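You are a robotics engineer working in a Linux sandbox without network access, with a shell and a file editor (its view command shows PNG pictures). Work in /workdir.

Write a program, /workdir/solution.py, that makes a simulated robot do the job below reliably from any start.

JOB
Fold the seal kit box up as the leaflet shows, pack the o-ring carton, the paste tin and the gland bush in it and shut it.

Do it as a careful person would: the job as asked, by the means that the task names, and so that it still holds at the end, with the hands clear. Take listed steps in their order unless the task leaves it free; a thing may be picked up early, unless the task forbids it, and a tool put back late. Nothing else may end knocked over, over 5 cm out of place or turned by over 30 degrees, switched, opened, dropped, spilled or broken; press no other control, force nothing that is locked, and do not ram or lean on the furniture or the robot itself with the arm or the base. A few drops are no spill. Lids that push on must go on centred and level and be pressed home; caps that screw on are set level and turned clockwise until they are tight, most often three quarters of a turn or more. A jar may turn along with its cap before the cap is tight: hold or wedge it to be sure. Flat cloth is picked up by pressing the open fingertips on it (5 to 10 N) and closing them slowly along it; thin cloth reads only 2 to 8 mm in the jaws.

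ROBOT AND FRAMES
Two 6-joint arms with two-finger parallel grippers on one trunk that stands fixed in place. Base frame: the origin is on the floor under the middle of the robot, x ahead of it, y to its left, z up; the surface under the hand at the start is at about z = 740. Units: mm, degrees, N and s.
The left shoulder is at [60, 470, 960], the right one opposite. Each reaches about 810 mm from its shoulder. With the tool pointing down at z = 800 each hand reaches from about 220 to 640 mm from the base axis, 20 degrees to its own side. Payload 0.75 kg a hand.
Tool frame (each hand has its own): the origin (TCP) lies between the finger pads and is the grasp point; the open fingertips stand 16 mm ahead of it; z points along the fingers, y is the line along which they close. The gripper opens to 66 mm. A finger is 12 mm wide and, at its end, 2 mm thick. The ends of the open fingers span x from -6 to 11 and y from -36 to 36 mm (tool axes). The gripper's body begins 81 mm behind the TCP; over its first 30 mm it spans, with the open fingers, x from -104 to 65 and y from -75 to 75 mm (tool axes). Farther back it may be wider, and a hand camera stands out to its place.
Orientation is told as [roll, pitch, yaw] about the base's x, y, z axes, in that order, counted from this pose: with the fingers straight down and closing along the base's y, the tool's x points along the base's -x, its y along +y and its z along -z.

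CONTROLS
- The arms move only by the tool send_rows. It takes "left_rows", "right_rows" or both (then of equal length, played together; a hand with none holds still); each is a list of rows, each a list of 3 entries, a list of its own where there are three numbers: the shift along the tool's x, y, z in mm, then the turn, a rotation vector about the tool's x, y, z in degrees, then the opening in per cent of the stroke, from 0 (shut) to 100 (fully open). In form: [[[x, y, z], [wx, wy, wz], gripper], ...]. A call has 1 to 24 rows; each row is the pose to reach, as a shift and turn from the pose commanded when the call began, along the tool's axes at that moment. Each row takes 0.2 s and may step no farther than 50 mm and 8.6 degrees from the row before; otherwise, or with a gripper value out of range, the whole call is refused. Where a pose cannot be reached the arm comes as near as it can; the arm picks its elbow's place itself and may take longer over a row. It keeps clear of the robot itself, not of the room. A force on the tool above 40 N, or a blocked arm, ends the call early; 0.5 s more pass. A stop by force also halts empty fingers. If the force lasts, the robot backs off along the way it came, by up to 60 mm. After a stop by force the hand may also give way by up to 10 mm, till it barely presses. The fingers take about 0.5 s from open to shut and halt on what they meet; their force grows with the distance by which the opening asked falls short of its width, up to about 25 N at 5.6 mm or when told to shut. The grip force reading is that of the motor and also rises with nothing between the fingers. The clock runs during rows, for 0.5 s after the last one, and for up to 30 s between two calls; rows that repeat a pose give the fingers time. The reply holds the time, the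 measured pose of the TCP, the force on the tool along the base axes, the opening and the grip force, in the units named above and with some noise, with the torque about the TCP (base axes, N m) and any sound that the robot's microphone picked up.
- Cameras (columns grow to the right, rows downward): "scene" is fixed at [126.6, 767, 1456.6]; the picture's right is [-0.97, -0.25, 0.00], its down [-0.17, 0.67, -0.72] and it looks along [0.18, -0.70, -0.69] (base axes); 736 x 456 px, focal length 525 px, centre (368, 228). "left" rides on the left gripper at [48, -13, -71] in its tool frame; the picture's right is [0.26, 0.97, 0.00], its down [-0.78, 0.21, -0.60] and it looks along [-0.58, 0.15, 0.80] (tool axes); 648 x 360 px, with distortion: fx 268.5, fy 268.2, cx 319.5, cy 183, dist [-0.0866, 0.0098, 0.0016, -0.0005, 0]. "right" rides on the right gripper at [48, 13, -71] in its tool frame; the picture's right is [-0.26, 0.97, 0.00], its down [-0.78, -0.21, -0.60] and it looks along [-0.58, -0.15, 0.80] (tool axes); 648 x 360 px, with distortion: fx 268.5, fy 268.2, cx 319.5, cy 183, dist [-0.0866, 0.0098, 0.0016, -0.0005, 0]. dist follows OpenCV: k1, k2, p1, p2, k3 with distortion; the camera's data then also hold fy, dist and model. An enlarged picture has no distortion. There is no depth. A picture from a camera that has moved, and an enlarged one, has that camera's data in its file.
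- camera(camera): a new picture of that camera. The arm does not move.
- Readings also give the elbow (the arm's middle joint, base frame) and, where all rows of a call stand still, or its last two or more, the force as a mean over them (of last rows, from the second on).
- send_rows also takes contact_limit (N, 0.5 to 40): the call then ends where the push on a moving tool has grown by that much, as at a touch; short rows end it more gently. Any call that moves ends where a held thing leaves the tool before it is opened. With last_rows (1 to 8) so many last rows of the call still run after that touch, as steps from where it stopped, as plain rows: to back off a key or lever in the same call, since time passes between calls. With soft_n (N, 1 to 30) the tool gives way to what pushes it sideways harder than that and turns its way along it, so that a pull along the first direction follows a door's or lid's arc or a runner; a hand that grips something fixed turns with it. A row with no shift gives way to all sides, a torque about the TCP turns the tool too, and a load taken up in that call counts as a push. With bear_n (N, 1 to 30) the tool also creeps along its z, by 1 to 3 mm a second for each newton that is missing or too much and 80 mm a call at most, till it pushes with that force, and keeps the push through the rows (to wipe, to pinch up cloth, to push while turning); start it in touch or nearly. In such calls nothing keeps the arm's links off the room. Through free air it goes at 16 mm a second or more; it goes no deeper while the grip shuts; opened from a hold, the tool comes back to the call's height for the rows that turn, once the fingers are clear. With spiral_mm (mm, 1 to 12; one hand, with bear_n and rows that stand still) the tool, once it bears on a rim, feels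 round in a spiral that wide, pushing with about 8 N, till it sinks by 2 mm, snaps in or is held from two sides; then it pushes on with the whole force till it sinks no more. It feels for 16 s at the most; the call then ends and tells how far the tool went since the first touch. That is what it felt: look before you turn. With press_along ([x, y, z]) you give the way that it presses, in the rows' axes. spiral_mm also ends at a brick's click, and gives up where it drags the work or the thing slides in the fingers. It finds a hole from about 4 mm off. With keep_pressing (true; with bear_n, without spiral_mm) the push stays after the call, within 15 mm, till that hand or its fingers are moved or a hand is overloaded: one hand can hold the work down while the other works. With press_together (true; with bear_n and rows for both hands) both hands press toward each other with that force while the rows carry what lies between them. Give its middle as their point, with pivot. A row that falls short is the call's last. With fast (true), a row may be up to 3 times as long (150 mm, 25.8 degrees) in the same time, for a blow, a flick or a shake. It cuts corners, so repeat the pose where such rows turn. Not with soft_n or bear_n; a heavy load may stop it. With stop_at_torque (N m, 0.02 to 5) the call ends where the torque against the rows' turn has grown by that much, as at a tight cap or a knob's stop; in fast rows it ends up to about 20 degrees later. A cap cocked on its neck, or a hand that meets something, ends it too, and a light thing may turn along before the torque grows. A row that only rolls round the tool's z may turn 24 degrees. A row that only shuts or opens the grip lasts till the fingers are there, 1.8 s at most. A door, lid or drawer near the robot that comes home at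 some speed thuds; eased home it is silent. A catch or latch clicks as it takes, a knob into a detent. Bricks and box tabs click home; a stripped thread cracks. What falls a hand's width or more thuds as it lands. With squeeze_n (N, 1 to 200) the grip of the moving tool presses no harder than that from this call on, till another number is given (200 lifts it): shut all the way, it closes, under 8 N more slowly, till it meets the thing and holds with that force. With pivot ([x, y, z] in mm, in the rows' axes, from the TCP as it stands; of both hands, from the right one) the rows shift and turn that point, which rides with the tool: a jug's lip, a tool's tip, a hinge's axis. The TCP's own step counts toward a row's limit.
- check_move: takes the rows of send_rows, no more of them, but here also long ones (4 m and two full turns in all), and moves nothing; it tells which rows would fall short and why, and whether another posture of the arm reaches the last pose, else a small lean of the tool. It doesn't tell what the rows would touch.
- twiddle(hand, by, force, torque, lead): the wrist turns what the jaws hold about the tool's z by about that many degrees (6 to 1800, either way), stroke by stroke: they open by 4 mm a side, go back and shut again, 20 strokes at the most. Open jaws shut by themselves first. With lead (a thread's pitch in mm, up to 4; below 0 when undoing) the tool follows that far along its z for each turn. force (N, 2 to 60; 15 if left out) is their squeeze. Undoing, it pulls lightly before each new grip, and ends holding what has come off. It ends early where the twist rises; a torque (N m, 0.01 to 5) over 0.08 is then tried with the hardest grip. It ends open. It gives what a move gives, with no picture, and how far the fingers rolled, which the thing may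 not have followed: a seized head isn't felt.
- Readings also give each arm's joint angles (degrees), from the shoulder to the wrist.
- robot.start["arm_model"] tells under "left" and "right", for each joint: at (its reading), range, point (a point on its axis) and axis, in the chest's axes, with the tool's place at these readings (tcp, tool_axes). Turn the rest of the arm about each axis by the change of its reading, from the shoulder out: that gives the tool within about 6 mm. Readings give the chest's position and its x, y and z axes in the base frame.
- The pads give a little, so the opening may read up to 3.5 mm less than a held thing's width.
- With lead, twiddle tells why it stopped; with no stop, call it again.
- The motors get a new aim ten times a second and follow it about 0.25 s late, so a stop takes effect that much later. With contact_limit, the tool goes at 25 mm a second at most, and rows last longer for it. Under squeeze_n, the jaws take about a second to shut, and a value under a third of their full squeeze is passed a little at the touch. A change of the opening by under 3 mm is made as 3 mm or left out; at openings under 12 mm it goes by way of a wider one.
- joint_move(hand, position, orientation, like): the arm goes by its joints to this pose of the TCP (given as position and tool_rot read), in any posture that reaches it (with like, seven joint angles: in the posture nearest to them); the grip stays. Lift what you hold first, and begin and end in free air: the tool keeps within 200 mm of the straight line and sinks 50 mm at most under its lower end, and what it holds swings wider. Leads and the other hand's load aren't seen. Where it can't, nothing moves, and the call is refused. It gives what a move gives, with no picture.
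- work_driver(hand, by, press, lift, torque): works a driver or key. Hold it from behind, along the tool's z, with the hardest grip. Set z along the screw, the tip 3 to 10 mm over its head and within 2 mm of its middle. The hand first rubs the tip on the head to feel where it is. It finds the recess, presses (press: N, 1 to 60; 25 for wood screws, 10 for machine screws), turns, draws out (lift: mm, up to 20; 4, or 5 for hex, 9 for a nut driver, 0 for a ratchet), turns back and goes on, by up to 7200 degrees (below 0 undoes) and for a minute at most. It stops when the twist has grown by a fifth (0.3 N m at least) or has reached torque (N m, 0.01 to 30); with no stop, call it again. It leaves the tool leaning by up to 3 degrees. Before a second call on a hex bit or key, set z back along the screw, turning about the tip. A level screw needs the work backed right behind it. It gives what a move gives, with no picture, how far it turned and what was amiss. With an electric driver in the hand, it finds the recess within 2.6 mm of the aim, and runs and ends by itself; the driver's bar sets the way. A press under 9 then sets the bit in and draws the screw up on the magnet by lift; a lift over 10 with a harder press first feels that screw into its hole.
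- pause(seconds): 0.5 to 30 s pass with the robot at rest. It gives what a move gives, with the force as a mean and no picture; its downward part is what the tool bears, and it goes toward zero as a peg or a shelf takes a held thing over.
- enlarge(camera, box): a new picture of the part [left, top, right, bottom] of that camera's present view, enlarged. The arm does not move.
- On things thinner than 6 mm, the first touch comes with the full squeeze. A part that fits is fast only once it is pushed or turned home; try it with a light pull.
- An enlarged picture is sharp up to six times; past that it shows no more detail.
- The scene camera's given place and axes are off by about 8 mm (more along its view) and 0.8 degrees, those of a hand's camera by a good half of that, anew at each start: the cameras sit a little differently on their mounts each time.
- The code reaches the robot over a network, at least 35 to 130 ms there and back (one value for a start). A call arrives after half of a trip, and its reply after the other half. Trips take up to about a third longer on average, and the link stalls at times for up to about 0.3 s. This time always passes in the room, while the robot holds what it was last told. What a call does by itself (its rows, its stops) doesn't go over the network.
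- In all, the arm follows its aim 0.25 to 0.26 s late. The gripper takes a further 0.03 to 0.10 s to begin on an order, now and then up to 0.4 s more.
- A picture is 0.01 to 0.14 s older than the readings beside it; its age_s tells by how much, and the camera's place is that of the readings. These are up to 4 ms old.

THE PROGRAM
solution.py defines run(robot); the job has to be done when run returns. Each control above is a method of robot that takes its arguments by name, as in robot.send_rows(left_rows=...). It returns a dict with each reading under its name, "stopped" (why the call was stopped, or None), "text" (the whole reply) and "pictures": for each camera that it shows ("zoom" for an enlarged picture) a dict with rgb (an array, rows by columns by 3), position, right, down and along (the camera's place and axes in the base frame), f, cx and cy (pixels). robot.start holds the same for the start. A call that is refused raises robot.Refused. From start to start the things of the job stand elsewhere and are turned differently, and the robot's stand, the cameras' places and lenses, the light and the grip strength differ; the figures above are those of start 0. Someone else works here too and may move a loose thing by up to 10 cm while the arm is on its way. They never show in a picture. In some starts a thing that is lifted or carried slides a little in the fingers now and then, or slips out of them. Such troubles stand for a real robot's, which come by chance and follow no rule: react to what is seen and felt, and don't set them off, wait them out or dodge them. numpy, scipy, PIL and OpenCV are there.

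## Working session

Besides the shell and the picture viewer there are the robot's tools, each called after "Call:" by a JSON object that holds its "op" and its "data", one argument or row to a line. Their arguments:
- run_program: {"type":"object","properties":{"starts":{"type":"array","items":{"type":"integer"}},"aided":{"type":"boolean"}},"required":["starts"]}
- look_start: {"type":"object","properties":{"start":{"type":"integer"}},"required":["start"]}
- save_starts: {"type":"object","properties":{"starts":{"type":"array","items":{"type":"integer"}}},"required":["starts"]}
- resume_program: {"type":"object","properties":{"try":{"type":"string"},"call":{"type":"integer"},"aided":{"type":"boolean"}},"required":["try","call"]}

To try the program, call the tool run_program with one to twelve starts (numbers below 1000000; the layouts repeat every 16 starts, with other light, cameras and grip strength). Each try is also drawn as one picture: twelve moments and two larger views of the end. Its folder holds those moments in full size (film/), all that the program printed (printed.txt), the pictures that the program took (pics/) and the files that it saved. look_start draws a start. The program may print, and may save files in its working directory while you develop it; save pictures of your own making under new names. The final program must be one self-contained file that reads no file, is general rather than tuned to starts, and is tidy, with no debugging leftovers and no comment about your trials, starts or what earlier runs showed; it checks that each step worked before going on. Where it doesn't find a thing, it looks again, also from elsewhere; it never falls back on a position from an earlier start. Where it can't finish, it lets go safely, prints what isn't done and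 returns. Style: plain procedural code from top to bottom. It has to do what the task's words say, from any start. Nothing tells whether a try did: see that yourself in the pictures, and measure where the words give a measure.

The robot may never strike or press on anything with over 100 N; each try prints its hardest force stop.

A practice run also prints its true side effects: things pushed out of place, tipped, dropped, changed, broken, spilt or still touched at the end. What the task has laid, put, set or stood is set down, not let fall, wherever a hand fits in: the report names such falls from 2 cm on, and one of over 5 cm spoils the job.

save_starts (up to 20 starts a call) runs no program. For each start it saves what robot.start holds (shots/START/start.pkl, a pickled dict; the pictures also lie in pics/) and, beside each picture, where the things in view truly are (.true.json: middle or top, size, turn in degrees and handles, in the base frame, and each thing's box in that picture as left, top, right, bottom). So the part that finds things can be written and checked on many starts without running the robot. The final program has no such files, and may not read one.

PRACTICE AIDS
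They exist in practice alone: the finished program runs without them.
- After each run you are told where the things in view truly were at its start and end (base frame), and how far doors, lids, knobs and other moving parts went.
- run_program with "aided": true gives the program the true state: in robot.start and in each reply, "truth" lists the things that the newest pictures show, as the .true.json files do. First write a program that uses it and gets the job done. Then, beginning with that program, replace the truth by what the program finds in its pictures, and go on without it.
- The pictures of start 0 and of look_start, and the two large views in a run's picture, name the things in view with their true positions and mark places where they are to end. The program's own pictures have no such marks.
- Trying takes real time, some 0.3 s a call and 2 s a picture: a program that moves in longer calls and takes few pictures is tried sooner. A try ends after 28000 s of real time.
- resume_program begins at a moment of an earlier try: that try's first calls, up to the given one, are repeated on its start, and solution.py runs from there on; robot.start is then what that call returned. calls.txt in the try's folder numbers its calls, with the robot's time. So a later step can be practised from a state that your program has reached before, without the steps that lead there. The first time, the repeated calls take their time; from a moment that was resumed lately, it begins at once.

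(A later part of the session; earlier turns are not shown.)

```bash
cd /workdir; grep -vE "^(errors|fits|item|#|pressed)" runs/064_start100/notes.txt | cut -c1-230 | head -90
```

```text
  -0.1  -0.    0.6   0.1   0.1   0.3   1.2 -15.3   0.9] [1.1 0.6 0.8 0.5 0.8 3.3 0.6 1.3 1.8 2.2 2.  1.1 1.7 1.2 0.7 2.7 1.1 1.5 1.1]
  0.3  0.3 -0.   0. ] [0.9 0.7 1.9 0.7 1.2 2.7 0.6 1.1 1.5 2.1 1.9 1.3 2.  1.  0.7 2.9 1.2 1.3 1.3]
  0.3 -0.2  0.1 -0. ] [0.9 0.6 1.8 0.7 1.3 2.9 0.5 1.2 1.7 2.2 1.8 1.2 1.9 1.  0.7 2.4 1.2 1.  2. ]
MARK find_blank call 44 t None
things [526.2 146. ] 2.0 0.6622221 [ 465. -366.] 0.6480924 [(array([ 442., -104.]), 12, np.float32(0.72)), (array([ 246.2, -223. ]), 0, np.float32(0.74)), (array([ 385.4, -261.6]), 0, np.float32(0.75))]
MARK find_things call 56 t None
caught 51.4 of 54.5  box [292.0, 115.0, 741.0] 14.0 t0 hand [-0.3  0.4  0.6] [ 3.1  1.1 -0.5]
far left (1, 0) stroke: width 47.4 True far=46.8 box [290.0, 115.0, 741.0] 14.0 t0
look 1 far call 67 t None clear 0.84 box [294.8 116.5 740. ] 14.3 tilt -0.0 far=19 || OFF 1.0 0.1 -0.4 
far pinch: width 1.9 depth 12 far=78.1 box [286.0, 113.0, 741.0] 14.0 t0
look 2 far call 97 t None clear 0.81 box [295.3 116.2 740. ] 14.3 tilt -0.0 far=88 farF=-20 farB=-20 || OFF -0.5 -0.1 -0.5 
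MARK far call 97 t None
drag to [380. 200.] 3 by far left
far pinch: width 1.8 depth 14 front=0.6 nearF=0.6 farB=-20.0 farF=-19.7 far=88.3 box [291.0, 115.0, 742.0] 14.0 t0
look 3 far call 107 t None clear 0.79 box [378.1 199.1 740. ] 3.2 tilt -0.0 far=86 farF=-21 farB=-20 || OFF 0.3 -1.0 -0.7 
caught 45.8 of 54.5 nearF=0.6 near=0.7 farB=-20.0 farF=-19.7 far=87.1 box [376.0, 196.0, 741.0] 3.0 t0 hand [-0.3 -0.4  0. ] [ 2.5  0.3 -0.6]
near left (1, 0) stroke: width 38.5 False farB=-20.0 farF=-19.7 far=87.1 box [380.0, 195.0, 742.0] 3.0 t0
caught 38.1 of 54.5 farB=-20.0 farF=-19.7 far=87.1 box [379.0, 194.0, 741.0] 3.0 t0 hand [0.6 0.7 0.4] [ 4.   0.5 -0.9]
near left (1, 0) stroke: width 38.5 False farB=-20.0 farF=-19.7 far=87.1 box [381.0, 194.0, 742.0] 3.0 t0
look 4 near call 125 t None clear 0.80 box [384.6 194.9 740. ] 3.2 tilt -0.0 near=2 far=86 farF=-21 farB=-20 || OFF 0.6 -0.8 -0.6 
caught 41.2 of 54.5 farB=-20.0 farF=-19.7 far=87.1 box [379.0, 193.0, 742.0] 3.0 t0 hand [0.7 1.5 0.4] [12.5  0.1 -1.1]
near left (1, 0) stroke: width 38.1 False farB=-20.0 farF=-19.7 far=87.1 box [390.0, 194.0, 741.0] 4.0 t0
caught 37.5 of 54.5 nearF=0.6 farB=-20.0 farF=-19.7 far=87.1 box [392.0, 192.0, 742.0] 4.0 t0 hand [0.9 1.4 0.7] [ 9.3  1.4 -1.1]
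near left (1, 0) stroke: width 38.4 False nearF=0.6 farB=-20.0 farF=-19.7 far=87.1 box [404.0, 193.0, 741.0] 5.0 t0
look 5 near call 153 t None clear 0.79 box [410.8 193.1 740. ] 4.6 tilt -0.0 near=2 far=86 farF=-19 farB=-20 || OFF 0.8 -1.1 -0.6 
caught 39.1 of 54.5 nearF=0.6 farB=-20.0 far=87.1 box [406.0, 191.0, 742.0] 5.0 t0 hand [1.  2.6 0.8] [13.2  3.7 -1. ]
near left (1, 0) stroke: width 37.6 False nearF=0.6 farB=-20.0 far=87.1 box [414.0, 194.0, 741.0] 4.0 t0
caught 38.9 of 54.5 farB=-18.6 far=87.1 box [416.0, 192.0, 742.0] 4.0 t0 hand [1.1 2.5 0.8] [13.   2.6 -0.8]
near left (1, 0) stroke: width 37.0 False farB=-13.8 far=87.1 box [421.0, 193.0, 741.0] 4.0 t0
look 6 near call 177 t None clear 0.77 box [425.1 193.8 740. ] 3.2 tilt -0.0 near=2 far=85 farF=-10 farB=-15 || OFF 0.5 -1.4 -0.6 
caught 37.6 of 54.5 farB=-15.1 far=87.0 box [420.0, 192.0, 742.0] 3.0 t0 hand [0.8 1.8 0.4] [ 9.8  1.  -1. ]
near left (1, 0) stroke: width 37.9 False farB=-12.4 far=87.0 box [427.0, 193.0, 741.0] 4.0 t0
caught 37.4 of 54.5 farB=-15.1 far=87.0 box [424.0, 191.0, 742.0] 4.0 t0 hand [0.8 1.9 0.6] [ 7.4  1.5 -1.1]
near left (1, 0) stroke: width 37.9 False farB=-12.0 far=87.0 box [430.0, 192.0, 741.0] 5.0 t0
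look 7 near call 196 t None clear 0.75 box [433.3 192.5 740. ] 4.2 tilt -0.0 near=2 far=85 farF=-2 farB=-14 || OFF 0.3 -1.6 -0.6 
caught 38.7 of 54.5 farB=-15.2 far=87.0 box [427.0, 190.0, 742.0] 4.0 t0 hand [0.7 1.9 0.7] [ 9.9 -0.2 -1.2]
near left (1, 0) stroke: width 37.8 False farB=-13.0 far=87.0 box [433.0, 190.0, 741.0] 5.0 t0
caught 39.3 of 54.5 nearB=0.6 farB=-15.2 far=87.0 box [432.0, 188.0, 742.0] 4.0 t0 hand [1.1 2.6 0.8] [13.1  2.  -1.3]
near left (1, 0) stroke: width 37.2 False nearB=0.6 farB=-13.0 far=87.0 box [437.0, 190.0, 742.0] 5.0 t0
look 8 near call 217 t None clear 0.76 box [442.4 189.9 740. ] 4.3 tilt -0.0 near=2 far=85 farB=-14 || OFF 0.4 -1.7 -0.6 
caught 39.4 of 54.5 nearB=0.9 farB=-15.2 far=87.0 box [435.0, 188.0, 742.0] 4.0 t0 hand [0.5 1.8 0.7] [10.6  1.5 -0.9]
near left (1, 0) stroke: width 40.0 False nearB=0.9 farB=-13.6 far=87.0 box [441.0, 188.0, 741.0] 5.0 t0
caught 39.4 of 54.5 nearB=0.9 farB=-14.5 far=87.0 box [441.0, 187.0, 741.0] 4.0 t0 hand [1.1 2.4 0.8] [14.2  0.9 -1.2]
near left (1, 0) stroke: width 36.9 False nearB=0.9 farB=-13.6 far=87.0 box [443.0, 188.0, 742.0] 5.0 t0
look 9 near call 238 t None clear 0.76 box [449.7 188.  740. ] 4.3 tilt -0.0 near=2 far=85 farF=2 farB=-15 || OFF 0.6 -1.6 -0.6 
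caught 39.1 of 54.5 nearB=0.9 farB=-15.2 far=87.0 box [443.0, 185.0, 742.0] 4.0 t0 hand [0.4 1.6 0.6] [ 9.6  0.5 -1. ]
near left (1, 0) stroke: width 37.4 False nearB=0.9 farB=-14.3 far=87.0 box [448.0, 186.0, 742.0] 5.0 t0
caught 39.3 of 54.5 nearB=0.9 farB=-15.1 far=87.0 box [450.0, 185.0, 742.0] 5.0 t0 hand [1.  2.4 0.9] [14.3  0.6 -1.2]
near left (1, 0) stroke: width 36.8 False nearB=0.9 farB=-14.5 far=87.0 box [452.0, 185.0, 742.0] 5.0 t0
look 10 near call 259 t None clear 0.76 box [458.9 185.  740. ] 4.4 tilt -0.0 near=2 far=85 farF=2 farB=-16 || OFF 0.5 -1.6 -0.7 
caught 38.7 of 54.5 nearB=0.9 farB=-15.1 far=87.0 box [453.0, 183.0, 742.0] 4.0 t0 hand [0.8 2.  0.7] [10.2  0.8 -0.8]
near left (1, 0) stroke: width 38.9 False nearB=0.9 farB=-15.2 far=87.0 box [458.0, 183.0, 742.0] 5.0 t0
caught 39.4 of 54.5 nearB=0.9 farB=-15.2 far=87.0 box [458.0, 181.0, 742.0] 4.0 t0 hand [1.  2.7 0.8] [12.8  2.1 -0.9]
near left (1, 0) stroke: width 36.4 False nearB=0.9 farB=-15.0 far=87.0 box [461.0, 182.0, 742.0] 5.0 t0
look 11 near call 280 t None clear 0.76 box [468.5 182.  740. ] 4.5 tilt -0.0 near=2 far=85 farF=2 farB=-16 || OFF 0.7 -1.8 -0.7 
TROUBLE the near panel does not come up
look 12 floor call 285 t None clear 0.76 box [468.3 181.8 740. ] 4.5 tilt -0.0 far=85 farF=2 farB=-16 || OFF 0.4 -1.9 -0.6 
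caught 40.0 of 54.5 nearB=0.9 farB=-15.2 far=87.0 box [461.0, 179.0, 742.0] 4.0 t0 hand [0.5 1.8 0.5] [10.2  0.7 -1. ]
near left (1, 0) stroke: width 37.8 False nearB=1.1 nearF=0.6 farB=-15.2 far=87.0 box [466.0, 180.0, 741.0] 5.0 t0
caught 39.6 of 54.5 nearB=1.0 nearF=0.6 farB=-15.2 far=87.0 box [467.0, 178.0, 742.0] 4.0 t0 hand [0.8 2.5 0.4] [13.3  0.2 -0.9]
near left (1, 0) stroke: width 37.5 False nearB=1.0 nearF=0.6 farB=-15.2 far=87.0 box [470.0, 178.0, 742.0] 5.0 t0
look 13 near call 305 t None clear 0.76 box [476.8 178.4 740. ] 4.5 tilt -0.0 near=2 far=85 farF=2 farB=-16 || OFF 0.4 -1.8 -0.5 
caught 40.4 of 54.5 nearB=1.0 nearF=0.6 farB=-15.3 far=87.0 box [469.0, 176.0, 742.0] 4.0 t0 hand [0.5 1.9 0.5] [10.2  1.3 -1. ]
near left (1, 0) stroke: width 38.2 False nearB=1.0 nearF=0.6 farB=-15.3 far=87.0 box [475.0, 176.0, 742.0] 5.0 t0
caught 40.0 of 54.5 nearB=1.0 nearF=0.6 farB=-15.3 far=87.0 box [476.0, 174.0, 742.0] 5.0 t0 hand [0.8 2.4 0.2] [12.9  2.6 -1.1]
near left (1, 0) stroke: width 37.4 False nearB=1.0 nearF=0.6 farB=-15.3 far=87.0 box [479.0, 174.0, 742.0] 5.0 t0
look 14 near call 325 t None clear 0.76 box [487.5 174.1 740. ] 4.6 tilt -0.0 near=2 far=85 farF=2 farB=-16 || OFF 0.5 -2.0 -0.5 
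caught 40.0 of 54.5 nearB=1.0 nearF=0.6 farB=-15.3 far=87.0 box [482.0, 173.0, 742.0] 5.0 t0 hand [0.9 2.5 0.4] [14.6  2.2 -0.9]
near left (1, 0) stroke: width 36.6 False nearB=1.0 nearF=0.6 farB=-15.3 far=87.0 box [485.0, 173.0, 741.0] 5.0 t0
caught 39.3 of 54.5 nearB=1.0 nearF=0.6 farB=-15.3 far=87.0 box [486.0, 171.0, 742.0] 5.0 t0 hand [1.  2.5 0.4] [13.   2.6 -1. ]
near left (1, 0) stroke: width 36.8 False nearB=1.0 nearF=0.6 farB=-15.3 far=87.0 box [490.0, 172.0, 742.0] 5.0 t0
look 15 near call 347 t None clear 0.76 box [496.1 171.7 740. ] 4.5 tilt -0.0 near=2 far=85 farF=2 farB=-16 || OFF 0.3 -2.1 -0.6 
caught 40.2 of 54.5 nearB=1.0 nearF=0.6 farB=-15.3 far=87.0 box [490.0, 169.0, 742.0] 4.0 t0 hand [0.7 2.1 0.5] [ 8.9  1.7 -0.9]
near left (1, 0) stroke: width 37.8 False nearB=1.0 nearF=0.6 farB=-15.3 far=87.0 box [494.0, 170.0, 741.0] 5.0 t0
stopped: stopped in row 2 (left hand): the force on the tool passed its limit at 46 N (the readings are from after the stop); the commanded pose is now the measured one
caught 40.2 of 54.5 nearB=1.0 nearF=0.6 farB=-15.3 far=87.0 box [495.0, 168.0, 742.0] 5.0 t0 hand [0. 0. 0.] [0. 0. 0.]
near left (1, 0) stroke: width 39.4 False nearB=1.0 nearF=0.6 farB=-15.3 far=87.0 box [502.0, 168.0, 741.0] 5.0 t0
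look 16 near call 368 t None clear 0.76 box [507.5 168.1 740. ] 4.7 tilt -0.0 near=5 far=84 farF=3 farB=-16 || OFF -0.2 -1.9 -0.6 near:5/0 far:84/87
caught 51.0 of 54.5 nearB=1.0 nearF=0.6 farB=-15.3 far=87.0 box [502.0, 167.0, 741.0] 4.0 t0 hand [-0.3 -0.6 -0.1] [ 2.4 -2.4 -0.5]
near left (1, 0) stroke: width 47.7 True nearB=1.0 nearF=0.6 near=47.9 farB=-15.3 far=87.0 box [502.0, 166.0, 741.0] 4.0 t0
look 17 near call 378 t None clear 0.75 box [506.8 167.4 740. ] 4.6 tilt -0.0 near=21 far=84 farF=2 farB=-16 || OFF -0.1 -1.7 -0.5 far:84/87
aside o-ring carton [ 320. -185.]
over o-ring carton [0.4 0.2] 0.5813589
grasp o-ring carton 49.0
carried 49.0 True
look 18 floor call 399 t None clear 0.75 box [507.5 166.7 740. ] 4.6 tilt -0.0 near=20 far=84 farB=-16 || OFF 0.4 -2.4 -0.5 
TROUBLE there is no place on the bench where the hands can do the next step
look 19 floor call 404 t None clear 0.75 box [507.7 166.8 740. ] 4.6 tilt -0.0 near=19 far=85 farB=-16 || OFF 0.6 -2.4 -0.5 
TROUBLE there is no place on the bench where the hands can do the next step
END there is no place on the bench where the hands can do the next step
```

View /workdir/runs/064_start100/film.png

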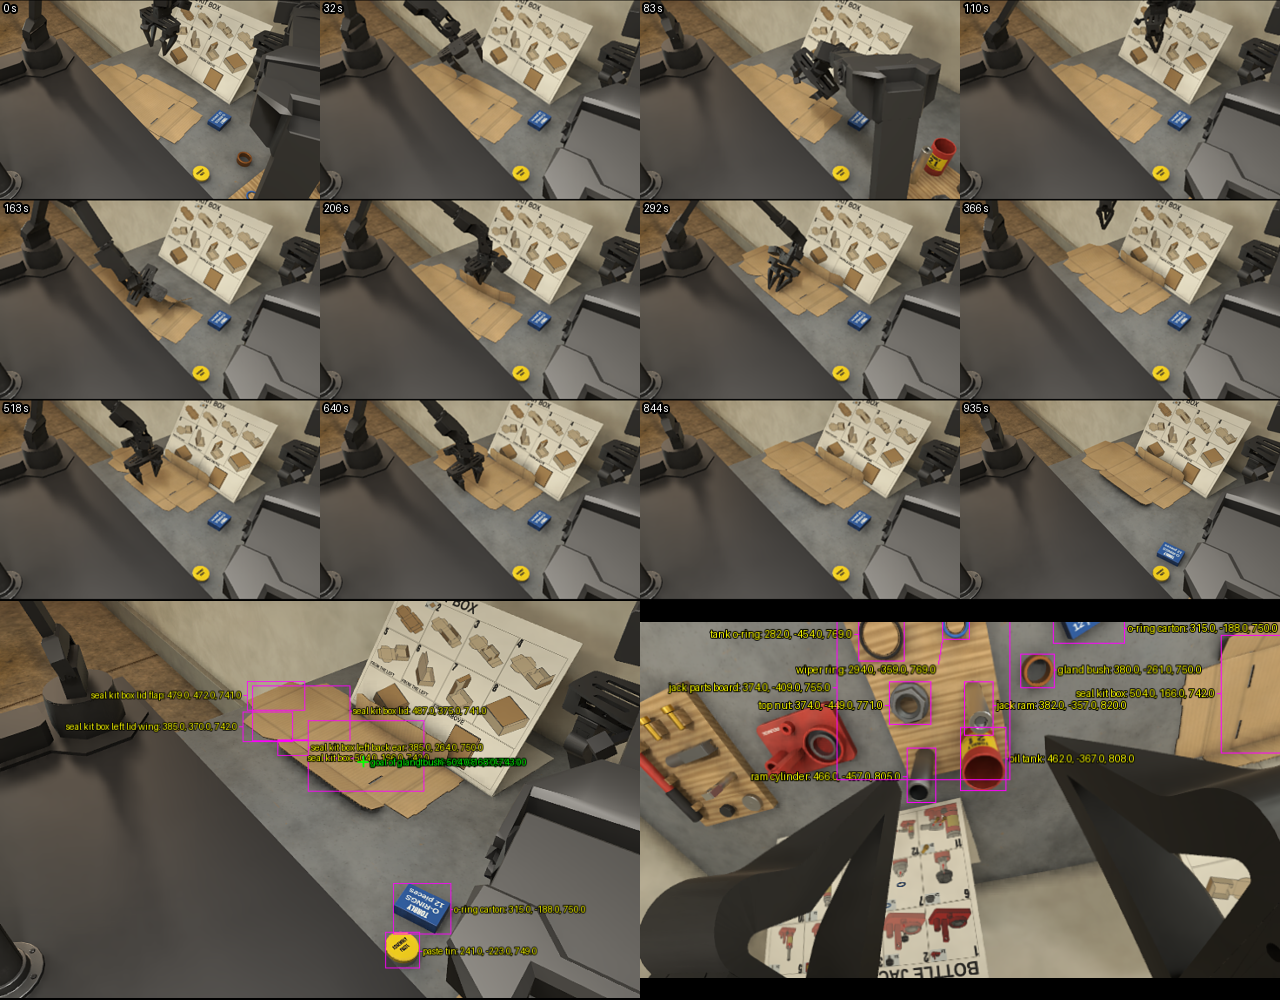

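```bash
cd /workdir; for s in 105 103 98; do echo == $s; grep -E "^caught|stroke:" runs/064_start$s/notes.txt | sed -E 's/(nearB|nearF|farB|farF|front|back|top|lid)=[-0-9.]+ //g' | paste - - | sed -E 's/ +/ /g' | cut -c1-250; done
```

```text
== 105
caught 51.4 of 54.5 near=0.8 box [430.0, 154.0, 741.0] -6.0 t0 hand [-1.1 -0.7 -0.3] [ 3.5 -1.9 -0.5]	near left (1, 0) stroke: width 47.2 True near=47.4 box [431.0, 153.0, 741.0] -6.0 t0
caught 54.2 of 54.5 near=86.0 far=1.5 box [382.0, 214.0, 741.0] 11.0 t0 hand [-0.5 -0. 0.2] [ 1.8 1.1 -1.4]	far left (1, 0) stroke: width 37.2 False near=86.0 far=4.2 box [379.0, 213.0, 741.0] 12.0 t0
caught 53.0 of 54.5 near=86.0 far=5.1 box [381.0, 213.0, 741.0] 12.0 t0 hand [-0.7 -0.2 0.1] [ 1.2 0.9 -1.4]	far left (1, 0) stroke: width 47.0 True near=86.0 far=50.8 box [379.0, 213.0, 741.0] 12.0 t0
caught 50.8 of 54.7 inner=0.8 near=87.2 far=87.6 box [365.0, 209.0, 742.0] 6.0 t0 hand [ 0.5 -0.2 -0.4] [ 1. -1.2 -1. ]	inner left (-1, 0) stroke: width 39.5 False inner=4.2 near=87.2 far=92.0 box [364.0, 211.0, 742.0] 5.0 t0
caught 49.8 of 54.7 inner=4.8 near=87.1 far=90.8 box [364.0, 208.0, 742.0] 5.0 t0 hand [ 0.5 0.1 -0.2] [ 1.4 -1.5 -1.1]	inner left (-1, 0) stroke: width 40.8 False inner=41.8 near=87.1 far=92.0 box [365.0, 209.0, 742.0] 4.0 t0
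caught 49.9 of 46.5 near=89.3 farW=1.3 far=89.9 box [415.0, 98.0, 794.0] 4.0 t40 hand [-0.5 -0. -0. ] [-0.7 2. -1.8]	far wing left (1, 0) stroke: width 28.9 False near=89.3 farW=5.6 far=89.9 box [415.0, 98.0, 794.0] 4.0 t40
caught 49.0 of 46.5 near=89.3 farW=6.4 far=89.9 box [416.0, 95.0, 790.0] 4.0 t37 hand [-0.3 -0. 0.2] [ 0.7 1.2 -1.8]	far wing left (1, 0) stroke: width 31.1 False near=89.3 farW=12.3 far=89.9 box [415.0, 94.0, 790.0] 6.0 t37
caught 45.4 of 46.5 near=89.3 farW=12.7 far=89.9 box [415.0, 94.0, 790.0] 6.0 t37 hand [-0.2 0.1 0.2] [-1. 1. -1.7]	far wing left (1, 0) stroke: width 38.6 True near=89.3 farW=60.3 far=89.9 box [415.0, 95.0, 790.0] 6.0 t37
caught 45.5 of 46.5 nearW=1.3 near=89.3 flap=0.7 farW=89.4 far=89.9 box [413.0, 97.0, 790.0] 7.0 t36 hand [-1.2 -0.8 -0.7] [ 0.1 -1.3 -0.9]	near wing left (1, 0) stroke: width 39.8 True nearW=48.2 near=89.3 flap=0.7 farW=89.4 far=89.9 box [413.0, 97.
caught 44.9 of 46.3 nearW=86.1 near=89.3 flap=1.1 farW=89.3 far=89.9 box [419.0, 98.0, 789.0] 7.0 t35 hand [-0.6 0.8 0.4] [ 1.2 3.5 -1.1]	flap left (1, 0) stroke: width 40.0 True nearW=86.1 near=89.3 flap=48.3 farW=89.3 far=89.9 box [419.0, 98.0, 789
== 103
caught 54.9 of 54.5 box [372.0, 236.0, 741.0] -4.0 t0 hand [-0.6 0.1 0.3] [ 1.7 1.4 -2.4]	far left (1, 0) stroke: width 37.1 False box [368.0, 236.0, 741.0] -3.0 t0
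caught 45.8 of 54.5 box [368.0, 236.0, 741.0] -2.0 t0 hand [-0.1 0.3 -0.1] [ 2.1 2.3 -2.6]	far left (1, 0) stroke: width 37.4 False box [363.0, 237.0, 741.0] -3.0 t0
caught 52.1 of 54.5 far=0.9 box [364.0, 236.0, 741.0] -2.0 t0 hand [-0.8 -0.1 0.2] [ 3.6 0.5 -2.2]	far left (1, 0) stroke: width 37.1 False box [359.0, 237.0, 741.0] -2.0 t0
caught 49.3 of 54.5 far=0.7 box [362.0, 236.0, 741.0] -2.0 t0 hand [-0.7 -0.1 0.2] [ 3.1 -0.3 -2.6]	far left (1, 0) stroke: width 37.1 False far=3.6 box [357.0, 238.0, 741.0] -1.0 t0
caught 53.2 of 54.5 far=4.2 box [358.0, 238.0, 741.0] -1.0 t0 hand [-0.5 -0.1 0.1] [ 2.9 2.2 -2.5]	far left (1, 0) stroke: width 47.2 True far=46.7 box [351.0, 239.0, 741.0] 0.0 t0
caught 48.6 of 54.5 near=0.6 far=91.3 box [407.0, 221.0, 741.0] -3.0 t0 hand [-0.9 -0.7 -0.5] [ 4.6 -2.6 -2.5]	near left (1, 0) stroke: width 47.9 True near=48.1 far=91.3 box [407.0, 221.0, 741.0] -3.0 t0
caught 50.8 of 54.7 inner=1.0 near=87.7 far=89.1 box [371.0, 226.0, 742.0] 5.0 t0 hand [ 0.5 -0. -0.3] [ 2.2 -1.3 -2.3]	inner left (-1, 0) stroke: width 41.6 False inner=36.9 near=87.7 far=92.0 box [372.0, 229.0, 742.0] 5.0 t0
caught 48.6 of 54.7 inner=13.4 near=87.7 far=91.9 box [372.0, 226.0, 742.0] 5.0 t0 hand [ 0.4 0.3 -0.2] [ 2.4 -3.5 -2.3]	inner left (-1, 0) stroke: width 38.1 False inner=51.8 near=87.7 far=92.0 box [372.0, 227.0, 742.0] 4.0 t0
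caught 50.8 of 46.5 near=89.3 farW=0.9 far=90.1 box [392.0, 136.0, 794.0] -3.0 t40 hand [-0.4 -0.1 -0. ] [ 0.8 1.9 -2.7]	far wing left (1, 0) stroke: width 29.0 False near=89.3 farW=10.0 far=90.1 box [392.0, 136.0, 794.0] -2.0 t40
caught 45.5 of 46.5 near=89.3 farW=10.7 far=90.1 box [392.0, 133.0, 792.0] -2.0 t39 hand [-0.3 -0.1 0.1] [ 0.6 1.1 -2.7]	far wing left (1, 0) stroke: width 38.5 True near=89.3 farW=57.3 far=90.1 box [390.0, 134.0, 792.0] -1.0 t38
caught 39.9 of 46.5 near=89.3 farW=90.8 far=90.0 box [387.0, 134.0, 790.0] 0.0 t37 hand [-1.3 -0.5 -0.9] [ 5.5 -2.5 -2.4]	near wing left (1, 0) stroke: width 30.8 False near=89.3 farW=90.8 far=90.0 box [386.0, 134.0, 790.0] 0.0 t37
caught 39.9 of 46.5 nearW=0.8 near=89.3 farW=90.8 far=90.0 box [385.0, 134.0, 790.0] 0.0 t36 hand [-1.8 -0.8 -0.2] [ 6. -1.5 -2.3]	near wing left (1, 0) stroke: width 30.8 False near=89.2 farW=90.8 far=90.0 box [386.0, 132.0, 790.0] -1.0 t36
caught 39.9 of 46.5 nearW=1.2 near=89.2 farW=90.8 far=90.0 box [385.0, 133.0, 790.0] -1.0 t36 hand [-1.5 -0.4 -0.8] [ 3.9 -1.7 -2.4]	near wing left (1, 0) stroke: width 31.5 False near=89.2 farW=90.8 far=90.0 box [385.0, 133.0, 789.0] -1.0 t36
caught 42.3 of 46.5 nearW=0.8 near=89.2 farW=90.8 far=90.0 box [383.0, 133.0, 789.0] -1.0 t36 hand [-1.7 -0.8 -0.4] [ 4.8 -1.7 -2.4]	near wing left (1, 0) stroke: width 29.4 False near=89.2 farW=90.7 far=90.0 box [383.0, 133.0, 789.0] -1.0 t36
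caught 36.4 of 46.5 near=89.2 farW=90.7 far=90.0 box [380.0, 134.0, 789.0] 0.0 t36 hand [-1.7 -0.9 -0.5] [ 7.6 -4.1 -2.3]	near wing left (1, 0) stroke: width 29.7 False nearW=9.9 near=89.2 farW=90.7 far=90.0 box [383.0, 131.0, 789.0] 0.0 t36
caught 40.6 of 46.5 nearW=10.8 near=89.2 farW=90.7 far=90.0 box [382.0, 132.0, 789.0] 0.0 t36 hand [-1.4 -0.5 -0.6] [ 2.7 -2.7 -2.4]	near wing left (1, 0) stroke: width 38.8 True nearW=58.1 near=89.2 farW=90.7 far=90.0 box [383.0, 131.0, 789.0] 0.0 t
caught 47.2 of 46.3 nearW=88.5 near=89.2 flap=0.8 farW=90.7 far=90.0 box [386.0, 134.0, 789.0] 0.0 t36 hand [-0.4 0.6 0.6] [-1.1 4.5 -3. ]	flap left (1, 0) stroke: width 39.5 True nearW=88.5 near=89.2 flap=47.8 farW=90.7 far=90.0 box [386.0, 133.0, 7
== 98
caught 52.9 of 54.5 box [369.0, 117.0, 741.0] 32.0 t0 hand [-0.4 -0.2 0.3] [4.1 1.3 0.3]	far left (1, 0) stroke: width 36.1 False far=3.1 box [369.0, 117.0, 741.0] 33.0 t0
caught 56.6 of 54.5 far=3.3 box [369.0, 118.0, 741.0] 33.0 t0 hand [-0.4 -0.4 0.4] [ 2.1 -0.4 0.3]	far left (1, 0) stroke: width 36.8 False far=7.1 box [366.0, 117.0, 741.0] 33.0 t0
caught 54.3 of 54.5 far=7.2 box [366.0, 116.0, 741.0] 33.0 t0 hand [-0.2 -0.2 0.4] [0.2 0.7 0.2]	far left (1, 0) stroke: width 47.5 True far=53.4 box [364.0, 115.0, 741.0] 33.0 t0
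caught 53.3 of 54.5 near=1.1 far=89.2 box [389.0, 200.0, 741.0] 3.0 t0 hand [-1. -1.1 -0.6] [ 0.1 -2.7 0.3]	near left (1, 0) stroke: width 47.6 True near=48.3 far=89.2 box [390.0, 200.0, 741.0] 3.0 t0
caught 45.5 of 54.7 inner=0.8 near=86.2 far=87.7 box [388.0, 196.0, 742.0] 3.0 t0 hand [ 0.5 0.2 -0.1] [4.6 1. 0.5]	inner left (-1, 0) stroke: width 41.6 False inner=35.4 near=86.2 far=91.9 box [390.0, 199.0, 742.0] 2.0 t0
caught 48.1 of 54.7 inner=13.0 near=86.2 far=91.7 box [390.0, 196.0, 742.0] 2.0 t0 hand [0.4 0.4 0.1] [ 1.9 -0.5 0.4]	inner left (-1, 0) stroke: width 36.5 False inner=57.5 near=86.2 far=92.0 box [390.0, 198.0, 742.0] 1.0 t0
```

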